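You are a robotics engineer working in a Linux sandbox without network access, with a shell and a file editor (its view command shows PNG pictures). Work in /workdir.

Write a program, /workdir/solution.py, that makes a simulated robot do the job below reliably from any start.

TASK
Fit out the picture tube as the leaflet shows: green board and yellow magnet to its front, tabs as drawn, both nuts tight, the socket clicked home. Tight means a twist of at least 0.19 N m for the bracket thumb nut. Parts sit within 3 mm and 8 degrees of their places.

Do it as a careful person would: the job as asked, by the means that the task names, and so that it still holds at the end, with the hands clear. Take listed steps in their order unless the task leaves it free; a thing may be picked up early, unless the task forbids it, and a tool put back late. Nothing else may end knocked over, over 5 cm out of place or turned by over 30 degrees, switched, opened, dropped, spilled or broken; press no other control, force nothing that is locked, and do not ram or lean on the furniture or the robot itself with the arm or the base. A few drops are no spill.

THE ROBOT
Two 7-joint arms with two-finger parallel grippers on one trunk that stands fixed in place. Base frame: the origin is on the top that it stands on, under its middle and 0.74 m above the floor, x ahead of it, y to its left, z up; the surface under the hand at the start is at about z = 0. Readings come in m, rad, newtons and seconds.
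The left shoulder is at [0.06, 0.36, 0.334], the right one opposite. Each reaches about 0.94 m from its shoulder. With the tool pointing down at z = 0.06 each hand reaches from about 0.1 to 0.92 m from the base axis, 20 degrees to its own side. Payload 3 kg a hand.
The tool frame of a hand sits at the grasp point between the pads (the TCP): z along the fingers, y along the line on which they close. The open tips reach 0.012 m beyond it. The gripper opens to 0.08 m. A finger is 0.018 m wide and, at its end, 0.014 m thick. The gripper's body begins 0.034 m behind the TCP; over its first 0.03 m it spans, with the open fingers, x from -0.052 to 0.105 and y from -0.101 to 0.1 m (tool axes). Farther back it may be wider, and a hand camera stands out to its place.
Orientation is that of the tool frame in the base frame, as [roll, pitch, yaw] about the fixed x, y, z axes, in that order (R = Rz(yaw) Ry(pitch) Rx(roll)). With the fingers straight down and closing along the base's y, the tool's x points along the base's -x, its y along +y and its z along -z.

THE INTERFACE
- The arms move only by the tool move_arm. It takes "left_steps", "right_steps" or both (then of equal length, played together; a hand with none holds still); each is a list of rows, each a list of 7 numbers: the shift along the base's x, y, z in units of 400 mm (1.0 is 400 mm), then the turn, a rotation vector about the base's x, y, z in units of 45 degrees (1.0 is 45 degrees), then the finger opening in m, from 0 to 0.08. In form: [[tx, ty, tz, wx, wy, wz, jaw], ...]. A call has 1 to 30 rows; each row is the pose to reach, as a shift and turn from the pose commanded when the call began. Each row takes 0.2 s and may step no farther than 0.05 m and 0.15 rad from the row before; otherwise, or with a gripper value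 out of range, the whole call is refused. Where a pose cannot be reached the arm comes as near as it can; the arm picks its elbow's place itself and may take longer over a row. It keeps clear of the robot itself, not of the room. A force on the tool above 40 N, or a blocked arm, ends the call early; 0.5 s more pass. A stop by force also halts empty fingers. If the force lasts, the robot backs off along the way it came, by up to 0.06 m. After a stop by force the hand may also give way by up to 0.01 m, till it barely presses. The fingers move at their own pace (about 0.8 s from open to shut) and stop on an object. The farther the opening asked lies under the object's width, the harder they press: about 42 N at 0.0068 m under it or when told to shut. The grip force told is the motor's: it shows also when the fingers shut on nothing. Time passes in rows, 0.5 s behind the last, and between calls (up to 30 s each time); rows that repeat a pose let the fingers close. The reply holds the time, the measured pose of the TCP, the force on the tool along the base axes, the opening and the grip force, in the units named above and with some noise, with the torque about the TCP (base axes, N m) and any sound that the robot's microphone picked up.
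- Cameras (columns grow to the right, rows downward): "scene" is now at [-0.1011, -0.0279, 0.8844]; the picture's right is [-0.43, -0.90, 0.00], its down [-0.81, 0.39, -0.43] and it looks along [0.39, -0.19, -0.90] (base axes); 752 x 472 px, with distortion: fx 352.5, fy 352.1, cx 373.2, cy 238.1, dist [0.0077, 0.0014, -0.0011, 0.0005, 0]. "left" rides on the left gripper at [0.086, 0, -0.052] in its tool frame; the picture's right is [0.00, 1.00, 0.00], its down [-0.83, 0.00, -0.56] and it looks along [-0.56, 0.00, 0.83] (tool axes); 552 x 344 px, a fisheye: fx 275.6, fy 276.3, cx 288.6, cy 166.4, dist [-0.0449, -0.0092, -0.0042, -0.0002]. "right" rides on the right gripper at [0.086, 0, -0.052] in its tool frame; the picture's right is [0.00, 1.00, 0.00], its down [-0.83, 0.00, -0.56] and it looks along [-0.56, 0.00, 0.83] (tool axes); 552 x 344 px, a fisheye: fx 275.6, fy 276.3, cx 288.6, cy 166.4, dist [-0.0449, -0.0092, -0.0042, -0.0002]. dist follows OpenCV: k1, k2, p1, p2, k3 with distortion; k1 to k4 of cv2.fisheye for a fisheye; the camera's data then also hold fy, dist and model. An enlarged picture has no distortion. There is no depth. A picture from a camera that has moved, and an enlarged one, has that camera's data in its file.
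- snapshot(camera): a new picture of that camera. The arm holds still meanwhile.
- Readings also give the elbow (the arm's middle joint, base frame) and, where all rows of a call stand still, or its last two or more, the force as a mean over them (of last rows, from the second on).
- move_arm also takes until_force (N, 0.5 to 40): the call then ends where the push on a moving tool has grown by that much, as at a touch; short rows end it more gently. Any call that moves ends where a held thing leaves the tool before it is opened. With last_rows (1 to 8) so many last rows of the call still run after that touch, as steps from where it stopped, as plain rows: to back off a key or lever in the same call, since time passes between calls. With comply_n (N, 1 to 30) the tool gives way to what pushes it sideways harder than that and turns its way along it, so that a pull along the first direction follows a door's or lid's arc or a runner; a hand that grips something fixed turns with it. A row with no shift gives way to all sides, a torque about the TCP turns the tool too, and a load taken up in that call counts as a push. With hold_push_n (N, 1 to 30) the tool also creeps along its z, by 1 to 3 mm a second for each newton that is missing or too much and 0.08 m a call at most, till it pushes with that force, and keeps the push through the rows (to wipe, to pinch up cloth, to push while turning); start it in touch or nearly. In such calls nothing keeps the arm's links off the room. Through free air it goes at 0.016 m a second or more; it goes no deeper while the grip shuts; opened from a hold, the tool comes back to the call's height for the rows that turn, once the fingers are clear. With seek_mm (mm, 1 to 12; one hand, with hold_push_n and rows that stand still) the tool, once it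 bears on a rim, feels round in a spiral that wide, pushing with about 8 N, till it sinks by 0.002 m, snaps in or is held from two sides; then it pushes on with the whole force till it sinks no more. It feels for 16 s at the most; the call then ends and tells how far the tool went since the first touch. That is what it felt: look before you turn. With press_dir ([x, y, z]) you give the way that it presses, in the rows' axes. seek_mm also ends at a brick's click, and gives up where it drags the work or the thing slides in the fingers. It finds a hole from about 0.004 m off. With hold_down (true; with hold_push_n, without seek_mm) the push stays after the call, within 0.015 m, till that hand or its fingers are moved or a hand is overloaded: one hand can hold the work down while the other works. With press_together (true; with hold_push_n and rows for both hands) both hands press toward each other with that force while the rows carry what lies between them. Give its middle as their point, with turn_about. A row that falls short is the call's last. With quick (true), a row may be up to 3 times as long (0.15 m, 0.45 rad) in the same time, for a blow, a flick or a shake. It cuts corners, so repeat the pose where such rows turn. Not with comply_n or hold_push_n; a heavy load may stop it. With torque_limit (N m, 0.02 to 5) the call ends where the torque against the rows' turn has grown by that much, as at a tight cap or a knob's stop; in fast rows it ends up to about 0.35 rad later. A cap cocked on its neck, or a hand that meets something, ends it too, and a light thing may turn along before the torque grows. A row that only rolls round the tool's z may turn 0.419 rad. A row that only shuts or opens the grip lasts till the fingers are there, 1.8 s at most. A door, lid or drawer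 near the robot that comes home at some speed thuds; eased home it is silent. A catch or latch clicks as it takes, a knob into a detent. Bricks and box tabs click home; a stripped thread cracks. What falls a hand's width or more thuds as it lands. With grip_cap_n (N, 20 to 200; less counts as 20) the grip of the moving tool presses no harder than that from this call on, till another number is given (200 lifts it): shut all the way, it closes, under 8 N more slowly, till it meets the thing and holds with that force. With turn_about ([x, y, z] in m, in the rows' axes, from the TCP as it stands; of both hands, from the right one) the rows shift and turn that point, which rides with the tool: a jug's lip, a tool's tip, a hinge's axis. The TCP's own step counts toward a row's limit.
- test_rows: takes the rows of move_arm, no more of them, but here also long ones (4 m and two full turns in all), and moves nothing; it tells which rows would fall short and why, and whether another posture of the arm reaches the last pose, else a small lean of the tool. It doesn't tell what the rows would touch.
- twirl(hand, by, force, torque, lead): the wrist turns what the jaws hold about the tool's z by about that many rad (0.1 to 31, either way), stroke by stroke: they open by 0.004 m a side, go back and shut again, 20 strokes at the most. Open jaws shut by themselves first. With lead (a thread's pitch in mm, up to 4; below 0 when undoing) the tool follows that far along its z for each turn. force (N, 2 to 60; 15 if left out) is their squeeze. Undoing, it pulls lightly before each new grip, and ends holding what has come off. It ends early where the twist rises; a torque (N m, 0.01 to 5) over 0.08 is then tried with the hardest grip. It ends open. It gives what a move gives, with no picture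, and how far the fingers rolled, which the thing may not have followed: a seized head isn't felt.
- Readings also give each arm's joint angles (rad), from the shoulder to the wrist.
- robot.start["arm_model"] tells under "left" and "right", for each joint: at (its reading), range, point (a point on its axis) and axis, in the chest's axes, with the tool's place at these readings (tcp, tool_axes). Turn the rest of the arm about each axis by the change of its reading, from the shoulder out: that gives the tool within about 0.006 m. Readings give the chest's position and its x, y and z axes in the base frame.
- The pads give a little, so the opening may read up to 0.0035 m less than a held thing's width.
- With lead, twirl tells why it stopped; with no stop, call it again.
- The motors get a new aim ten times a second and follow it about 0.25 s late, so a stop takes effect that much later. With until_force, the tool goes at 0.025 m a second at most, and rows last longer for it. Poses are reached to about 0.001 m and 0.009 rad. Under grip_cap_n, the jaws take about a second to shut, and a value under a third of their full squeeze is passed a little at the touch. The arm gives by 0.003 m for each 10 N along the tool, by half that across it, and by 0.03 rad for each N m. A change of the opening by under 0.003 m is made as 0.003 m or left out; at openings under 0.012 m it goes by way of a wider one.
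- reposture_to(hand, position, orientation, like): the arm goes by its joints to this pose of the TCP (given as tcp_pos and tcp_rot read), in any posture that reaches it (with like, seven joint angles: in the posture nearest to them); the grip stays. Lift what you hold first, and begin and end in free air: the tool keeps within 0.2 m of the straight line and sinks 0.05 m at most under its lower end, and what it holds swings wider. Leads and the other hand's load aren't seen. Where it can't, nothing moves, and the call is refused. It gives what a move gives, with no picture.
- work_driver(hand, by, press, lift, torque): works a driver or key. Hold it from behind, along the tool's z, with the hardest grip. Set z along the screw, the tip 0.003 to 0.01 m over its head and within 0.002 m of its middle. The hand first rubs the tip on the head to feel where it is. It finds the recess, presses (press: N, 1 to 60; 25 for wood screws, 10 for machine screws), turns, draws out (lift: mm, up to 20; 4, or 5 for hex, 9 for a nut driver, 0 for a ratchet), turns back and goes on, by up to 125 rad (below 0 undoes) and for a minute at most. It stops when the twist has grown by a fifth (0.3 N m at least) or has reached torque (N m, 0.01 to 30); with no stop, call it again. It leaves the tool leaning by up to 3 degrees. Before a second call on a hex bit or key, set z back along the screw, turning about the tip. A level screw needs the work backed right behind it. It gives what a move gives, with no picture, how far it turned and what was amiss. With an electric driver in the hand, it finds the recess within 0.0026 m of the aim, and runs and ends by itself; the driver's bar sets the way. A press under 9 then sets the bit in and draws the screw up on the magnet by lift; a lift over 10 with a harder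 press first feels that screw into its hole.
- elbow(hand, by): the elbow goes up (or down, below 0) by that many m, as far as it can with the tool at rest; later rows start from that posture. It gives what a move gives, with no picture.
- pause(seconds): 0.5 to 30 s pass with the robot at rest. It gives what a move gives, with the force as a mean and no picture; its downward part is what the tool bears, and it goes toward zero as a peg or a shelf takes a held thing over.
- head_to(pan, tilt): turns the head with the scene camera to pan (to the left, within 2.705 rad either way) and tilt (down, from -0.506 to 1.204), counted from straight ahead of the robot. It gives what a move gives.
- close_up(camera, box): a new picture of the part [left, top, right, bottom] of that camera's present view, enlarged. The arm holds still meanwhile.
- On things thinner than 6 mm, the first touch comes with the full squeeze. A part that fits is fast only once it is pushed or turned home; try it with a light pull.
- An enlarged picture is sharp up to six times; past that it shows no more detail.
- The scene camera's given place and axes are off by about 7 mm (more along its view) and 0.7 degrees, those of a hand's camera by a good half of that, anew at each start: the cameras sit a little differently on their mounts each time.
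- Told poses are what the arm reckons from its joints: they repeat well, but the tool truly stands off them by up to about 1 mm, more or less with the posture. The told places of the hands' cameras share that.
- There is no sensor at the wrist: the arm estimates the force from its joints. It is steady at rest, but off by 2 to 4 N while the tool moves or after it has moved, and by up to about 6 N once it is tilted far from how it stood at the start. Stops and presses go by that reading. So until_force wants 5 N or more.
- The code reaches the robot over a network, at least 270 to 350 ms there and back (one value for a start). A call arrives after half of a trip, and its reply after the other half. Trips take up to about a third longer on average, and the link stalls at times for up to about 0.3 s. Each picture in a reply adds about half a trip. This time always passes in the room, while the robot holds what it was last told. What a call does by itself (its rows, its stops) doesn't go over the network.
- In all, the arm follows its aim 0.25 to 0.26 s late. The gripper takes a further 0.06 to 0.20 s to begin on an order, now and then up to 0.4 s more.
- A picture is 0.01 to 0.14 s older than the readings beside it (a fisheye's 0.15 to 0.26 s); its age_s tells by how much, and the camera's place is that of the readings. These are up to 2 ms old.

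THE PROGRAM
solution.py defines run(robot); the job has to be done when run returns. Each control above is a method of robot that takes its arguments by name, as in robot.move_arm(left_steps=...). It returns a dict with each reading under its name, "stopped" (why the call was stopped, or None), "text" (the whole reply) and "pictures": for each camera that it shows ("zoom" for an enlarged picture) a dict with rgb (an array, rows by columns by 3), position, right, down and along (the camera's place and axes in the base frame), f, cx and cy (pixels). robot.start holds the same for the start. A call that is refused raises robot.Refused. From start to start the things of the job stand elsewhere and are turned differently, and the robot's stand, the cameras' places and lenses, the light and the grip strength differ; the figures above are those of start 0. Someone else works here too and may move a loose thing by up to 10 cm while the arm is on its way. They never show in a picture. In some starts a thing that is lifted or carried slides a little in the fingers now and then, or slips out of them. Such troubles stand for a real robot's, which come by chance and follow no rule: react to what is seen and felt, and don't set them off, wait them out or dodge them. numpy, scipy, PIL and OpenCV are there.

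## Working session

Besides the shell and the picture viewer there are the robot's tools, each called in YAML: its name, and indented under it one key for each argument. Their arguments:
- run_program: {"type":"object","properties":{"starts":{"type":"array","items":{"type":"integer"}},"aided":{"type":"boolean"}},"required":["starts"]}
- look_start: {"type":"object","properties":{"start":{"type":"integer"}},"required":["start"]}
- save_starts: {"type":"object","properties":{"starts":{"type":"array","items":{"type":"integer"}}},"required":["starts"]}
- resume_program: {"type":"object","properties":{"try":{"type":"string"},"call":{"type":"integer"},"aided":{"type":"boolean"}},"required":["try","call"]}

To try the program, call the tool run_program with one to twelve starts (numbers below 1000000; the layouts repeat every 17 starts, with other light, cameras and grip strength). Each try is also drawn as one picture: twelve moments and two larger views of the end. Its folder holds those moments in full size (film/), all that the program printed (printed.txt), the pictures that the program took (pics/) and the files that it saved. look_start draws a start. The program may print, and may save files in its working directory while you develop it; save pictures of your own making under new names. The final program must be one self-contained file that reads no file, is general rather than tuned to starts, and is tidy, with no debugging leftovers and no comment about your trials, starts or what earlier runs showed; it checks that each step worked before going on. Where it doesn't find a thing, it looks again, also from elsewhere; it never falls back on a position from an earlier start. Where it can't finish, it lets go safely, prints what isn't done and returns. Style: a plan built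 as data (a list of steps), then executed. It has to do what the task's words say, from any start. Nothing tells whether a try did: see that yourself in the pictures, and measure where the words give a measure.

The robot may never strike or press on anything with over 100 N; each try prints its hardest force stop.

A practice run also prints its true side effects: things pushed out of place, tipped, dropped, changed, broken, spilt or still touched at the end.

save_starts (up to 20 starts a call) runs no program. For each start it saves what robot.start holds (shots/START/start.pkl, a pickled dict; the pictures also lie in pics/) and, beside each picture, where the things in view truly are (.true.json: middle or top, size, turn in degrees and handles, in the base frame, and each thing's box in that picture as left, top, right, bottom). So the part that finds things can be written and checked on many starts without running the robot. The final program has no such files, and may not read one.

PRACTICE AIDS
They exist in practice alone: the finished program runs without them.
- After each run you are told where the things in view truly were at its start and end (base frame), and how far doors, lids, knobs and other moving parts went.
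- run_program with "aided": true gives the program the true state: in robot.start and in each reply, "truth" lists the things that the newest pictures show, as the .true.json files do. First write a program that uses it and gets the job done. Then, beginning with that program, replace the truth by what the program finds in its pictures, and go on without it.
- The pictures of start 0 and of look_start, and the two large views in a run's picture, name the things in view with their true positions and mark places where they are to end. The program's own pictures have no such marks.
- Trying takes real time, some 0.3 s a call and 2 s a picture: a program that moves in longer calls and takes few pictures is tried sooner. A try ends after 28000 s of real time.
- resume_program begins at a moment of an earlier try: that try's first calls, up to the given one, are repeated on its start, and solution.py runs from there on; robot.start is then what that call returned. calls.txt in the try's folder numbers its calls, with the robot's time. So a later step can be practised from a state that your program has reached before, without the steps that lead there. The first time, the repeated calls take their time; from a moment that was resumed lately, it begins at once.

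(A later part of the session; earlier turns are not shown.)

```bash
cd /workdir; ls; wc -l src/*; cat dev/mk.sh; cat /tmp/ed.py
```

```text
dev
pics
runs
shots
solution.py
src
start0
    80 src/a_head.py
   307 src/b_kin.py
   178 src/c_arm.py
   207 src/d_parts.py
   193 src/e_view.py
   182 src/f_scene.py
   283 src/g_plan.py
    30 src/h_eye.py
   592 src/i_job.py
    42 src/y_plan.py
  2094 total
#!/bin/bash
# mk.sh extra files... -> solution.py
cd /workdir; cat src/[a-y]_*.py "$@" > solution.py; python3 -c "import ast;ast.parse(open('/workdir/solution.py').read())"
def sub(f,a,b,n=1):
    f='/workdir/src/'+f+'.py' if '/' not in f else f
    s=open(f).read(); assert s.count(a)>=1,(f,a); open(f,'w').write(s.replace(a,b,n))
```

```bash
cd /workdir; sed -n 1,420p src/i_job.py
```

```text
# ---------------------------------------------------------------- the job

WALL = Block((1.24, -.3), 0, (.5, 1.5), 1.5)
UNSEEN = Block((.64, -.3), 0, (.5, 1.5), Relief.CEILING)    # where things may stand, before the bench is known
LEFT_REST = np.array([.40, .38, .40])
SURVEY_HEIGHT = .35
LOOKOUTS = [(.30, -.70, 180, 38), (.36, -.58, 180, 15), (.30, -.45, 180, 38), (.36, -.33, 180, 15),
            (.30, -.20, 180, 38), (.36, -.08, 180, 15), (.30, .05, 180, 38)]        # x, y, the camera's side, lean
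OVERLOOKS = [(.56, -.10, 0, 0), (.56, -.35, 0, 0), (.56, -.60, 0, 0), (.22, -.94, 180, 30)]     # to see behind things
TILE = (158, 0, 418, 260)                                   # the part of the picture that the fingers leave free
LIKELY, SEEN, SURE = 0.35, 0.47, 0.55                       # the share of edges that tells a part: fitted, close, afar
KIT = .48                                                   # the tube's own parts lie within this distance of it
STROKE, SPIN_HEIGHT, TURNING_JAW = 1.56, .135, .034
WRENCH_STROKE, WRENCH_HEIGHT = 0.7, .129
TIGHT = 0.28                                                # N m as read: the task's 0.19, and the wrist's own drag
BEAR_DOWN = 15                                              # N


def happens(outcomes, times):
    """Whether so many of the outcomes are true; no more of them are drawn than that takes."""
    return len(list(islice(filter(None, outcomes), times))) == times


class Job:
    """What is known of the bench, and the things that the robot can do on it."""

    def __init__(self, robot):
        self.robot, self.arm = robot, Arm(robot)
        self.eye, self.grips = Eye(self.arm), Grips(self.arm)
        self.bench = self.tube = None
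        self.relief = self.clutter = None                   # what stands on the bench, and what did at first
        self.tiles, self.wholes, self.rounds = [], [], 0    # the last pictures of the bench
        self.things, self.strangers = None, []              # the loose parts, and things that only look like them
        self.rest = None                                    # the pose of the bracket on its rest
        self.fitted = []                                    # the seats that have their part
        self.held = self.tool = None                        # the part in the hand, and the tool's pose in its frame
        self.lost = {}                                      # where the hand was when it lost a part

    # ------------------------------------------------------------ getting to know the bench

    def clear_left_hand(self):
        """Lift both hands over everything on the bench, and take the left one out of the way."""
        start = np.array(self.robot.start["left_tcp_pos"])
        way = [start, np.maximum(start, (-1, -1, LEFT_REST[2])), LEFT_REST]
        rows = [p for a, b in zip(way, way[1:]) for p in np.linspace(a, b, int(np.linalg.norm(b - a) / .045) + 2)[1:]]
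        reply = self.robot.move_arm(left_steps=[[*map(float, (p - start) / 0.4), 0, 0, 0, 0.08] for p in rows])
        if np.linalg.norm(reply["left_tcp_pos"] - LEFT_REST) > .05:
            raise Failed("the left hand didn't get there")
        if self.arm.T[2, 3] < SURVEY_HEIGHT - .02:
            self.arm.glide(at_height(self.arm.T, SURVEY_HEIGHT))

    def furnish(self, without=None):
        """Tell the arm what stands in the room."""
        room = [WALL, UNSEEN]
        if self.relief:
            room = [WALL, self.relief, *rest_obstacles(self.rest), *tube_obstacles(self.tube)]
            room += [o for s in self.fitted if s is not without for o in s.part.obstacles(s.pose(self.tube))]
            room += [o for t in self.things or [] if t is not without for o in t.part.obstacles(t.T)]
        self.arm.space.furnish(room)

    def look_round(self):
        """Take pictures of the whole bench from above, each time from somewhat other places."""
        aside, turn = [(0, 0), (.05, 12), (-.05, -12)][self.rounds % 3]
        self.rounds, self.tiles, self.wholes = self.rounds + 1, [], []
        self.furnish()
        if self.arm.jaw < .08:
            self.arm.set_jaw(.08)
        for k, (x, y, side, lean) in enumerate(LOOKOUTS + OVERLOOKS):
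            try:
                self.arm.reach([tool_pose((x, y + aside, SURVEY_HEIGHT), (side + turn) * DEG, lean * DEG)])
            except NoWay:
                continue
            self.wholes.append(self.eye.whole())
            if k < len(LOOKOUTS):
                self.tiles.append(self.eye.cut(TILE))
        if not self.tiles:
            raise NoWay("the arm can't look at the bench")
        self.bench = bench_chroma(self.tiles)

    def map_bench(self):
        """Work out what stands on the bench, besides the robot, the tube and its parts."""
        self.relief = Relief(self.wholes + self.tiles, self.bench)
        foot = self.arm.kin.shoulder[:2]
        robot = [Pillar(foot - (x, 0), .095, 0) for x in (.005, .04, .08)] + [Pillar((0, 0), .05, 0)]
        self.relief.leave_out(robot, .012)
        self.relief.leave_out(tube_obstacles(self.tube) + rest_obstacles(self.rest), .015)
        self.relief.leave_out([o for t in self.things or [] for o in t.part.obstacles(t.T)], .015)
        self.furnish()

    def locate_tube(self):
        self.look_round()
        self.tube = find_tube(self.tiles, self.bench)
        if self.tube is None:
            raise Failed("the tube wasn't seen")
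        self.map_bench()

    def calibrate(self):
        """Find how the camera sits on the hand, from pictures of the tube from three sides."""
        cap, views = apply(self.tube, UP * CAP_TOP), []
        toward = azimuth_of(self.arm.kin.shoulder - cap) + self.arm.space.random.uniform(-5, 5) * DEG
        self.eye.mount = np.eye(4)
        for side, lean, distance in [(-60, 35, .15), (0, 45, .12), (60, 35, .15)]:
            self.arm.reach([self.eye.tool_to_see(cap, toward + side * DEG, lean * DEG, distance)])
            views.append(self.eye.zoom(np.vstack([apply(self.tube, STAND[:, 0]), cap]), .02))
        slack = (.01, .01, 0, 0, 0, .05) + 3 * (.004,) + 3 * (.006,)
        T, _ = fit_edges(views, STAND, self.tube, slack, .008)
        pins = [find_pins(view, T, .005) for view in views]
        if any(p is None for p in pins):
            raise Failed("the tube's pins weren't seen")
        marks = [(UP * PIN_TOP, view.project(p)) for view, p in zip(views, pins)]
        for view in views:
            view.T = view.told
        T, share = fit_edges(views, STAND, T, slack, .008, marks)
        if share < 0.4:
            raise Failed("the pictures of the tube don't agree")
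        self.tube, self.eye.mount = T, np.linalg.inv(views[0].told) @ views[0].T
        for view in self.tiles + self.wholes:
            view.T = view.told @ self.eye.mount

    def take_stock(self):
        """Find the parts that are still to be fitted, in the last pictures of the bench or else in new ones."""
        if not self.tiles:
            self.look_round()
            T = find_tube(self.tiles, self.bench)
            if T is not None and not np.allclose(T[:2, [0, 3]], self.tube[:2, [0, 3]], atol=(.04, .005)):
                self.tube = T
        wanted = [seat.part for seat in SEATS if seat not in self.fitted]
        taken, self.things = tube_obstacles(self.tube)[:1], []
        found = [(score, part, T) for part in dict.fromkeys(wanted)
                 for score, T in find_parts(self.tiles, self.bench, part)]
        for score, part, T in sorted(found, key=lambda f: -f[0]):
            place = T[:3, 3] * (1, 1, 0)
            others = taken + [o for p, o in self.strangers if p is part]
            if (part in wanted and score > SURE and np.linalg.norm(place - self.tube[:3, 3]) < KIT
                    and nearest(others, place[None, None])[0] > 0):
                wanted.remove(part)
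                self.things.append(Thing(part, T))
                taken += part.obstacles(T)
                if T[2, 3] > 0 and self.rest is None:
                    self.rest = T
        self.map_bench()
        self.tiles = []
        return wanted

    def locate_parts(self):
        missing, self.clutter = self.take_stock(), self.relief
        if missing and self.rounds < 3:
            raise Failed("not seen: " + ", ".join(part.name for part in missing))

    # ------------------------------------------------------------ measuring

    def gauge_tube(self):
        """Measure the tube anew from where the hand is: its turn by the stand, its place by the pins."""
        view = self.eye.zoom(apply(self.tube, STAND[:, 0]), .015)
        T, share = fit_edges([view], STAND, self.tube, (.004, .004, .001, 0, 0, .03), .005)
        T = T if share > 0.15 else self.tube
        pins = find_pins(self.eye.zoom(apply(T, CAP[:, 0] + UP * CAP_TOP), .012), T, .008)
        if pins is None:
            self.things = None
            raise Failed("the tube's pins weren't seen")
        self.tube = level(pins * (1, 1, 0), azimuth_of(T[:3, 0]))

    def visit_tube(self):
        """Go over the tube and measure it anew."""
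        if self.things is None:
            self.take_stock()
        self.furnish()
        for _ in self.viewpoints(apply(self.tube, UP * CAP_TOP), .15):
            return self.gauge_tube()
        raise NoWay("the arm can't look at the tube")

    def gauge_hold(self):
        """Measure how the part sits in the hand."""
        part, T = self.held, self.arm.T @ np.linalg.inv(self.tool)
        view = self.eye.zoom(apply(T, part.outline()), .012)
        firm, loose = (.002, .002, .001, .005, .005), (.002, .002, .004, .1, .1)
        best, share = fit_part(view, self.bench, part, [T], loose if part is BRACKET else firm, 2 * MM)
        starts = [T, best]
        if share < 0.6:
            starts += [turned_like(part, S, T) for drop in (0, .004, .008)
                       for _, S in sightings(view, self.bench, part, T[:3, 3] - UP * drop, .012, 2)]
            pivot, most = apply(T, np.array([self.tool[0, 3], 0, part.height / 2])), 50 if part is BRACKET else 20
            starts += [turned(T, self.arm.T[:3, 1] * tilt * DEG, pivot) for tilt in range(-most, most + 1, 10)]
        other, more = fit_part(view, self.bench, part, starts, loose, 2 * MM)
        if more > share + 0.17:
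            best, share = other, more
        if share < 0.4:
            raise Failed(f"the {part.name} doesn't sit in the hand as it should")
        self.note_hold(part, best)

    def note_hold(self, part, T):
        """Note that the hand holds a part, which now has the pose T."""
        self.held, self.tool = part, np.linalg.inv(T) @ self.arm.T
        self.arm.load = apply(np.linalg.inv(self.tool), part.outline())

    def holds(self):
        return -.005 < self.arm.width - 2 * self.held.radius < .002 and self.arm.squeeze > 1

    def check_hold(self):
        if not self.holds():
            raise Failed(f"the {self.held.name} isn't in the hand")

    # ------------------------------------------------------------ moving parts

    def viewpoints(self, point, distance, leans=(35,)):
        """Take the camera to one side of a point after another, as far as the arm gets there."""
        toward = azimuth_of(self.arm.kin.shoulder - point)
        for lean, side in product(leans, (0, 55, -55, 110, -110, 180)):
            try:
                self.arm.reach([self.eye.tool_to_see(point, toward + side * DEG, lean * DEG, distance)])
            except NoWay:
                continue
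            yield True

    def look_at(self, thing):
        """A part's pose, from a close look at where it was: from here, and if need be from elsewhere."""
        part, share, T = thing.part, 0, None
        for _ in chain([None], islice(self.viewpoints(thing.T[:3, 3], .22), 2)):
            view = self.eye.zoom(apply(thing.T, part.outline()), .016)
            share, T = max([(share, T)] + sightings(view, self.bench, part, thing.T[:3, 3], .014), key=lambda s: s[0])
            if share > SEEN:
                return T
        self.things = None
        if share > 0.25:
            self.strangers.append((part, Pillar(T[:3, 3], .004, 1)))
        raise Failed(f"the {part.name} isn't where it was")

    def approach(self, thing, tool, jaw, onward=None):
        """Bring the open hand over the pose `tool`, and measure the part from close by; gives its pose."""
        arm, way = self.arm, way_down(tool)
        self.furnish(without=thing)
        arm.set_jaw(jaw)
        arm.reach(way, onward)
        T = self.look_at(thing)
        if not np.allclose(arm.T, way[0], atol=.03):
            arm.reach(way, onward)
        return at_height(T, thing.T[2, 3])

    def drag(self, thing, choice):
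        """Press a fingertip on a part, draw it along the bench, and see that it came along."""
        arm, shift = self.arm, (choice.goal - choice.start)[:3, 3]
        T = self.approach(thing, shifted(choice.start, shift / 3), .08)
        tool = shifted(choice.start, (T - thing.T)[:3, 3])
        for way in (shift / 3, STILL):
            arm.glide(shifted(tool, way + UP * .007))
        arm.lower(shifted(tool, -UP * .004), step=MM, until_force=22)
        arm.nudge(shift, step=.004)
        arm.nudge(UP * HOVER / 2)
        thing.T = shifted(T, 0.9 * shift)
        thing.T = at_height(self.look_at(thing), T[2, 3])

    def pick(self, thing, choice):
        """Look at a part from close by, take it and lift it."""
        part, tool = thing.part, choice.grip.tool_on(thing.part)
        onward = at_height(choice.goal, CARRY if choice.goal[2, 3] > REST_TOP else HOVER) @ tool
        T = self.approach(thing, choice.start @ tool, choice.grip.opening(part), onward)
        thing.T = T = turned_like(part, T, choice.start)
        if np.linalg.norm(turn_between(T, choice.start)) > 15 * DEG or not self.grips.take(part, T, choice.grip):
            raise Failed(f"the {part.name} lies otherwise than it seemed")
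        self.grasp(thing, T @ tool)

    def grasp(self, thing, tool):
        """Come down to the pose `tool`, take a part and lift it."""
        arm, part, T = self.arm, thing.part, thing.T
        arm.glide(shifted(tool, UP * (part.height + .012)), until_force=15)
        arm.lower(tool, until_force=10)
        if np.linalg.norm((arm.T - tool)[:3, 3]) > .0035:
            self.things = None
            self.grips.shunned.append(tool)
            raise Bumped(f"the hand met something beside the {part.name}")
        arm.shut(part.squeezes)
        self.note_hold(part, shifted(T, arm.T[:3, 1] * (arm.T[:3, 1] @ (arm.T - T)[:3, 3])))
        self.things = [t for t in self.things if t is not thing]
        self.check_hold()
        arm.nudge(UP * HOVER)
        self.check_hold()

    def release(self):
        self.arm.set_jaw(self.held.opening())
        self.held = self.arm.load = None

    def free_spots(self, count=3):
        """Places on the bench with much room round them, where the arm works easily."""
        grid = plane(np.array([.3, -.3, 0]), .4, .02).reshape(-1, 3)
        radius = np.linalg.norm(grid[:, :2] - self.arm.kin.shoulder[:2], axis=1)
        grid = grid[(radius > .28) & (radius < .5) & (grid[:, 0] > .15)]
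        room, spots = nearest(self.arm.space.room, grid[:, None], within=.12), []
        for spot in grid[np.argsort(0.1 * np.linalg.norm(grid - self.tube[:3, 3], axis=1) - room)]:
            if len(spots) < count and all(np.linalg.norm(spot - other) > .08 for other in spots):
                spots.append(spot)
        return spots

    def places_for(self, thing):
        """Poses to which a part may be moved: the bracket stays on its rest, where it has one."""
        if thing.T[2, 3] > 0 and self.rest is not None:
            rest = turned_like(BRACKET, self.rest, thing.T)
            return [rest @ level((along, 0, 0), turn * DEG) for turn in (0, 15, -15, 30, -30, 45, -45)
                    for along in (0, -.02, .02)]
        return [level(spot, turn * DEG) for spot in [thing.T[:3, 3], *self.free_spots()] for turn in range(0, 360, 30)]

    def place_to_lay(self):
        """A pose for the held part, on its rest or on free bench, and as nearly upright as the hand can bring it."""
        part, lean, places = self.held, righting_lean(self.tool)[0], []
        spots = [level(spot, turn * DEG) for spot, turn in product(self.free_spots(), range(0, 360, 30))]
        if part is BRACKET and self.rest is not None:
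            spots += [T @ level(STILL, turn * DEG) for T in alike(part, self.rest) for turn in (0, 10, -10, 20, -20)]
        for spot in spots:
            T = part.set_on(spot[:3, 3], tool_pose(STILL, azimuth_of(spot[:3, 0]), lean) @ np.linalg.inv(self.tool))
            tool = off_bench(T @ self.tool, part.opening())
            ease = self.grips.room_for(part, T) * self.grips.at_bench(tool, part.opening())
            places.append((min(ease, DOUBTFUL) * 20 if spot[2, 3] else ease, tool))
        return max(places, key=lambda place: place[0])[1] @ np.linalg.inv(self.tool)

    def lay_down(self, T=None):
        """Set the held part down, at T or else wherever there is room; gives it as a thing that lies there."""
        arm, part = self.arm, self.held
        self.furnish()
        T = self.place_to_lay() if T is None else T
        tool = T @ self.tool
        arm.reach([shifted(tool, UP * max(HOVER, 1.5 * part.size())), *way_down(tool)])    # a long part may hang down
        self.check_hold()
        arm.glide(shifted(tool, UP * HOVER / 2), until_force=15)
        arm.lower(shifted(tool, UP * MM / 2), until_force=8)
        self.release()
        arm.nudge(UP * HOVER)
        thing = Thing(part, part.settled(T))
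        if self.things is not None:
            self.things.append(thing)
        return thing

    def examine(self, part, spot):
        """How a part that has fallen lies near a spot, by pictures from three sides: its pose, or None."""
        self.furnish()
        sides = islice(self.viewpoints(spot, .18 + part.size(), leans=(8, 55, 30)), 3)
        views = [self.eye.zoom(spot[None], 2.5 * part.size()) for _ in sides]
        return find_fallen(views, self.bench, part, spot) if views else None

    def lay_anew(self, thing):
        """Take a part however it lies and lay it down as well as it goes; gives it, or None if it can't be taken."""
        self.furnish(without=thing)
        choice = self.grips.way_to_right(thing.part, thing.T)
        if not choice.score:
            return None
        self.arm.set_jaw(thing.part.opening())
        self.arm.reach(way_down(choice.start))
        self.grasp(thing, choice.start)
        return self.lay_down()

    def set_upright(self, thing):
        """Lay a part that leans or has tipped over down anew, till it lies as it should."""
        part = thing.part
        for _ in range(5):
            laid = None if part.lies_well(thing.T) else self.lay_anew(thing)
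            if laid is None:
                break
            thing, T = laid, self.examine(part, laid.T[:3, 3] * (1, 1, 0))
            thing.T = thing.T if T is None else T
        thing.T = part.settled(thing.T)
        thing.T = part.settled(self.look_at(thing))

    def lost_over_tube(self, part):
        return part in self.lost and np.linalg.norm((self.lost[part] - self.tube[:3, 3])[:2]) < .12

    def recover(self, part):
        """Look closely at whatever may be a part that has fallen, and see that it lies as it should."""
        seen, near = [t for t in self.things if t.part is part], self.lost.get(part, self.tube[:3, 3])
        for thing in seen:
            T = self.examine(part, thing.T[:3, 3] * (1, 1, 0))
            if T is not None:
                thing.T = T
                self.set_upright(thing)
        if len(seen) < sum(seat.part is part for seat in SEATS if seat not in self.fitted):
            spots = sorted(self.relief.news(self.clutter), key=lambda spot: np.linalg.norm(spot - near))[:6]
            for spot in spots + [apply(self.tube, UP * (CAP_TOP - .01))] * int(self.lost_over_tube(part)):
                T = self.examine(part, spot)
                if T is not None:
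                    self.things.append(Thing(part, T))
                    self.relief.leave_out(part.obstacles(T), .012)
                    self.set_upright(self.things[-1])
                    break
        if any(t.part is part for t in self.things):
            self.lost.pop(part, None)

    def ways(self, seat, thing):
        """The best way to fit a part as it lies and, where that is hard, the best way to move it first."""
        self.furnish(without=thing)
        fits = self.grips.for_tube(seat, self.tube, thing.T[2, 3])
        direct = self.grips.direct(thing.part, thing.T, fits)
        if not fits or direct.score > min(.05, 0.5 * fits[0].score):
            return direct, Choice()
        return direct, self.grips.by_way_of(thing.part, thing.T, fits, self.places_for(thing))

    def fetch(self, seat):
        """Take a part in a grip that can fit it, if need be after moving it to a better place; gives its goal."""
        part, moved = seat.part, False
        if not any(t.part is part for t in self.things or []):
            self.take_stock()
        if part in self.lost or not any(t.part is part for t in self.things):
            self.recover(part)
        for thing in [t for t in self.things if t.part is part is BRACKET and t.T[2, 3] == 0 and self.rest is not None]:
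            self.lay_anew(thing)                            # on the bench, too little of its end gets between the pads
        for _ in range(5):
            ways = [(*self.ways(seat, thing), thing) for thing in self.things if thing.part is part]
            if not ways:
                raise Failed(f"the {part.name} wasn't seen")
            direct, detour, thing = max(ways, key=lambda way: max(way[0].score, 0.3 * way[1].score))
            self.furnish(without=thing)
            ease = max(direct.score, detour.score)
            drag = self.grips.way_to_drag(part, thing.T) if ease < DOUBTFUL else Choice()
            if drag.score > 0.5 * ease:
                self.drag(thing, drag)
            elif direct.score > (0 if moved else 0.6 * detour.score):
                self.pick(thing, direct)
                return direct.goal
            elif detour.score:
                self.pick(thing, detour)
                self.lay_down(detour.goal)
                moved = True
            else:
```

```bash
cd /workdir; sed -n 420,600p src/i_job.py; cat src/y_plan.py src/h_eye.py
```

```text
            else:
                break
        raise NoWay(f"the arm can't take the {part.name}")

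    # ------------------------------------------------------------ fitting

    def underside(self):
        return (self.arm.T @ np.linalg.inv(self.tool))[2, 3]

    def thread(self, seat, goal, miss):
        """Measure the held part against the tube and lower it to its seat; tells whether it got there."""
        arm, part = self.arm, self.held
        self.gauge_hold()
        self.gauge_tube()
        shift = miss[0] * heading(azimuth_of(arm.T[:3, 0])) + miss[1] * arm.T[:3, 1]
        goal = shifted(turned_like(part, seat.pose(self.tube), goal), shift)
        self.furnish()
        if not self.grips.score(self.grips.way_in(seat, goal, self.tool, self.tube), 2 * part.radius + .008):
            raise NoWay(f"the {part.name} can't be fitted as it sits in the hand")
        low = THREAD_START if part is NUT else lowest(seat, self.tool)
        arm.glide(at_height(goal, CARRY + .002) @ self.tool)
        for height in (*seat.gates, low - (0 if low > seat.height and part is not NUT else .004)):
            arm.lower(at_height(goal, height) @ self.tool, until_force=8)
            self.check_hold()
            if arm.stopped:
                break
        return self.underside() < low + .003

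    def click_home(self):
        """Press the socket till it clicks, and try it with a light pull."""
        for push in (12, 20, 28):
            self.arm.lower(shifted(self.arm.T, -UP * .016), step=MM, until_force=push)
            self.arm.glide(shifted(self.arm.T, UP * .009), step=MM, until_force=7)
            if self.arm.stopped and self.underside() < SEATS[-1].height + .003:
                return self.arm.lower(shifted(self.arm.T, -UP * .008), step=MM, until_force=8)
        raise Failed("the socket didn't click home")

    def fit(self, seat):
        """Fetch a part, put it on the tube, and see that it sits as it should."""
        arm, part = self.arm, seat.part
        if part is not SOCKET and self.lost_over_tube(part) and self.sits(seat, looks=3, least=0.42):
            self.lost.pop(part)                             # it has slid down to its seat
            self.fitted.append(seat)
            return
        if seat not in self.fitted:
            goal = self.fetch(seat)
            self.furnish()
            arm.reach(self.grips.way_in(seat, goal, self.tool, self.tube))
            for miss in [(0, 0), (0, 0), (.7, 0), (-.7, 0), (0, .7), (0, -.7)]:
                self.check_hold()
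                if self.thread(seat, goal, np.array(miss) * MM):
                    break
                arm.nudge(UP * (CARRY + .002 - self.underside()))
                arm.glide(beside(part, goal, self.tool, self.tube) @ self.tool)
            else:
                raise Failed(f"the {part.name} doesn't go on")
            if part is SOCKET:
                self.click_home()
            rise = CARRY + .01 - self.underside()
            self.release()
            self.fitted.append(seat)
            arm.nudge(UP * rise)
        if not self.sits(seat):
            raise Failed(f"the {part.name} doesn't sit as it should")

    def sight(self, part, poses, least=LIKELY):
        """Where a picture shows a part on the tube, near one of `poses`: its pose, or None."""
        view = self.eye.zoom(apply(poses[0], part.outline()), .012)
        T, share = fit_part(view, self.bench, part, poses, (.001, .001, .003, 0, 0), 2 * MM)
        return T if share > least else None

    def sits(self, seat, looks=7, least=LIKELY):
        """Whether a part sits where it belongs, as seen from where the hand is and if need be from elsewhere."""
        height = THREAD_START if seat.part is NUT else seat.height
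        self.furnish()
        others = self.viewpoints(at_height(seat.pose(self.tube), height)[:3, 3], .17)
        for elsewhere in islice(chain([False], others), looks):
            if elsewhere:
                with suppress(Failed):                      # the part may hide the pins
                    self.gauge_tube()
            goal = at_height(seat.pose(self.tube), height)
            T = self.sight(seat.part, [goal], least)
            if T is not None and abs(T[2, 3] - height) < .003 and abs(turn_between(goal, T)[2]) < 6 * DEG:
                return True
        return False

    def sight_nut(self, seat):
        """Where the nut between the open fingers is."""
        nut = self.sight(NUT, [level((*T[:2, 3], z)) for T in (seat.pose(self.tube), self.arm.T)
                               for z in np.linspace(seat.height, THREAD_START, 5)])
        if nut is None:
            raise Failed("the nut isn't on its stud")
        return nut[:3, 3]

    def tighten(self, seat):
        """Come to a nut from the side, run it down and pull it tight."""
        self.visit_tube()
        arm, centre = self.arm, at_height(seat.pose(self.tube), SPIN_HEIGHT)[:3, 3]
        outward = azimuth_of(centre - self.tube[:3, 3])
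        way = [tool_pose(centre + heading(outward) * d, outward) for d in (.05, .025, 0)]
        self.furnish(without=seat)
        arm.set_jaw(NUT.opening())
        arm.reach(way + [tool_pose(centre, outward + t * STROKE) for t in (.25, .5, .25, 0, -.25, -.5)])
        try:
            arm.glide(way[-1], step=.01, until_force=8)
            if arm.stopped:
                raise Bumped("the hand met something beside the nut")
            arm.glide(tool_pose((*self.sight_nut(seat)[:2], SPIN_HEIGHT), outward + STROKE / 2))
            arm.set_jaw(TURNING_JAW)
            seated = (self.spin_nut(seat) < seat.height + .0012 for _ in range(16))
            if not happens(seated, times=3):
                raise Failed("the nut doesn't come down")
            if not happens((self.wrench_nut(outward, rows=4, torque_limit=TIGHT) for _ in range(16)), times=2):
                raise Failed("the nut doesn't get tight")
            for _ in range(3):                              # a stop by torque may turn the nut back a little
                self.wrench_nut(outward, rows=12)
        finally:
            arm.set_jaw(NUT.opening())
            arm.glide(tool_pose((*arm.T[:2, 3], SPIN_HEIGHT), outward))
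            arm.glide(way[0], step=.015)

    def take_nut(self):
        """Shut the fingers on the nut; gives the shift that eases the push from the side, as the tube stands loose."""
        shift = self.arm.yield_for(0)
        if abs(self.arm.width - 2 * NUT.radius) > .004:
            raise Failed("the nut isn't between the fingers")
        return shift

    def spin_nut(self, seat):
        """Turn the nut by three strokes, and see how high it then is."""
        arm, start = self.arm, azimuth_of(self.arm.T[:3, 0])

        def roll(shift, begin, end, jaw):
            return [(shift, -UP * (begin + (end - begin) * t), jaw) for t in (0, .25, .5, .75, 1, 1)]

        arm.play(roll(self.take_nut(), 0, STROKE, 0))
        shift = UP * (SPIN_HEIGHT - arm.T[2, 3]) - arm.yield_for(TURNING_JAW)
        back = wrap(azimuth_of(arm.T[:3, 0]) - start)
        again = roll(shift, back, back + STROKE, 0) + roll(shift, back + STROKE, back, TURNING_JAW)
        arm.play(roll(shift, 0, back, TURNING_JAW) + 2 * again)
        return self.sight_nut(seat)[2]

    def wrench_nut(self, outward, rows, **options):
        """Take the nut low and turn it by a short stroke; tells whether the twist stopped that.

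        The hand bears down meanwhile, so that the pads carry more twist before they slip.
        """
        arm, start = self.arm, tool_pose((*self.arm.T[:2, 3], WRENCH_HEIGHT), outward + WRENCH_STROKE / 2)
        arm.glide(start)
        shift = self.take_nut()
        turns = np.r_[np.zeros(5), np.linspace(0, WRENCH_STROKE, rows + 1), WRENCH_STROKE]
        arm.play([(shift, -UP * turn, 0) for turn in turns], hold_push_n=BEAR_DOWN, **options)
        resisted = "torque" in (arm.stopped or "")
        unbend = UP * np.clip(arm.force[2], 0, BEAR_DOWN) * SPRING[2]
        arm.play([(unbend, STILL, jaw) for jaw in (0, TURNING_JAW, TURNING_JAW)])
        return resisted

    # ------------------------------------------------------------ after trouble, and at the end

    def back_off(self):
        """Get the hand empty and clear of everything."""
        arm = self.arm
        if self.held and not self.holds():
            self.lost[self.held], self.things = arm.T[:3, 3], None
            self.release()
        near_tube = self.tube is not None and np.linalg.norm(arm.T[:2, 3] - self.tube[:2, 3]) < .1
        arm.nudge(UP * max((CARRY + .035 if near_tube else HOVER + .02) - arm.T[2, 3], .02), until_force=15)
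        if self.held:
            self.lay_down()

    def withdraw(self):
        self.furnish()
        self.arm.reach([tool_pose((*self.arm.T[:2, 3], SURVEY_HEIGHT), azimuth_of(self.arm.T[:3, 0]), 30 * DEG)])

# ---------------------------------------------------------------- the plan

TAB = 47.5 * DEG                    # from the tube's front to each centring ring's tab, as the leaflet draws them
NUTS = [Seat(NUT, .113, post=post, gates=(STUD_TOP + .004,)) for post in (1, -1)]
SEATS = [Seat(CUSHION, .068), Seat(YOKE, .076), Seat(BRACKET, .108, 90 * DEG, gates=(.168, STUD_TOP + .004)), *NUTS,
         Seat(RED, .113, -TAB), Seat(BLUE, .121, TAB), Seat(MAGNET, .129), Seat(TRAP, .143),
         Seat(SOCKET, .164, gates=(PIN_TOP + .003,))]

PLAN = [("take the left hand out of the way", Job.clear_left_hand),
        ("find the tube", Job.locate_tube),
        ("calibrate the hand's camera", Job.calibrate),
        ("find the parts", Job.locate_parts),
        *[(f"fit the {seat}", Job.fit, seat) for seat in SEATS[:5]],
        *[(f"tighten the {seat}", Job.tighten, seat) for seat in NUTS],
        *[(f"fit the {seat}", Job.fit, seat) for seat in SEATS[5:]],
        ("take the hand clear", Job.withdraw)]
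ATTEMPTS = 8


def attempt(job, name, action, *arguments):
    """Do one step; after trouble, get clear and try again. Tells whether it worked."""
    for tried in range(ATTEMPTS):
        try:
            if tried:
                job.back_off()
            action(job, *arguments)
            return True
        except (Failed, job.robot.Refused, ValueError) as trouble:      # the last: pictures that can't be fitted
            print(f"{name}: {trouble}")
    return False


def run(robot):
    job = Job(robot)
    for k, step in enumerate(PLAN):
        if not attempt(job, *step):
            attempt(job, "let go", Job.back_off)
            attempt(job, *PLAN[-1])
            print("Not done: " + "; ".join(name for name, *_ in PLAN[k:]))
            return
    print("The picture tube is fitted out.")

# ---------------------------------------------------------------- the hand's camera

class Eye:
    """The right hand's camera."""

    def __init__(self, arm):
        self.arm, self.mount = arm, np.eye(4)
        self.lens = View(arm.robot.start["pictures"]["right"])
        self.on_tool = np.linalg.inv(arm.T) @ self.lens.told

    def whole(self):
        return View(self.arm.robot.snapshot(camera="right")["pictures"]["right"], self.mount)

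    def cut(self, box):
        reply = self.arm.robot.close_up(camera="right", box=[float(side) for side in box])
        return View(reply["pictures"]["zoom"], self.mount)

    def zoom(self, points, margin):
        """An enlarged picture of some points, with a margin round them."""
        self.lens.T = self.arm.T @ self.on_tool @ self.mount
        pixels, size = self.lens.project(points), np.array(self.lens.rgb.shape[1::-1])
        half = np.clip(np.ptp(pixels, axis=0).max() / 2 + margin * self.lens.scale(points.mean(0)), 40, size[1] / 2 - 1)
        middle = np.clip((pixels.min(0) + pixels.max(0)) / 2, half + .5, size - half - .5)
        return self.cut([*middle - half, *middle + half])

    def tool_to_see(self, point, azimuth, lean, distance):
        """The tool's pose at which the camera looks at a point from a distance."""
        T = tool_pose((0, 0, 0), azimuth, lean)
        return shifted(T, point - apply(T @ self.on_tool, UP * distance))
```

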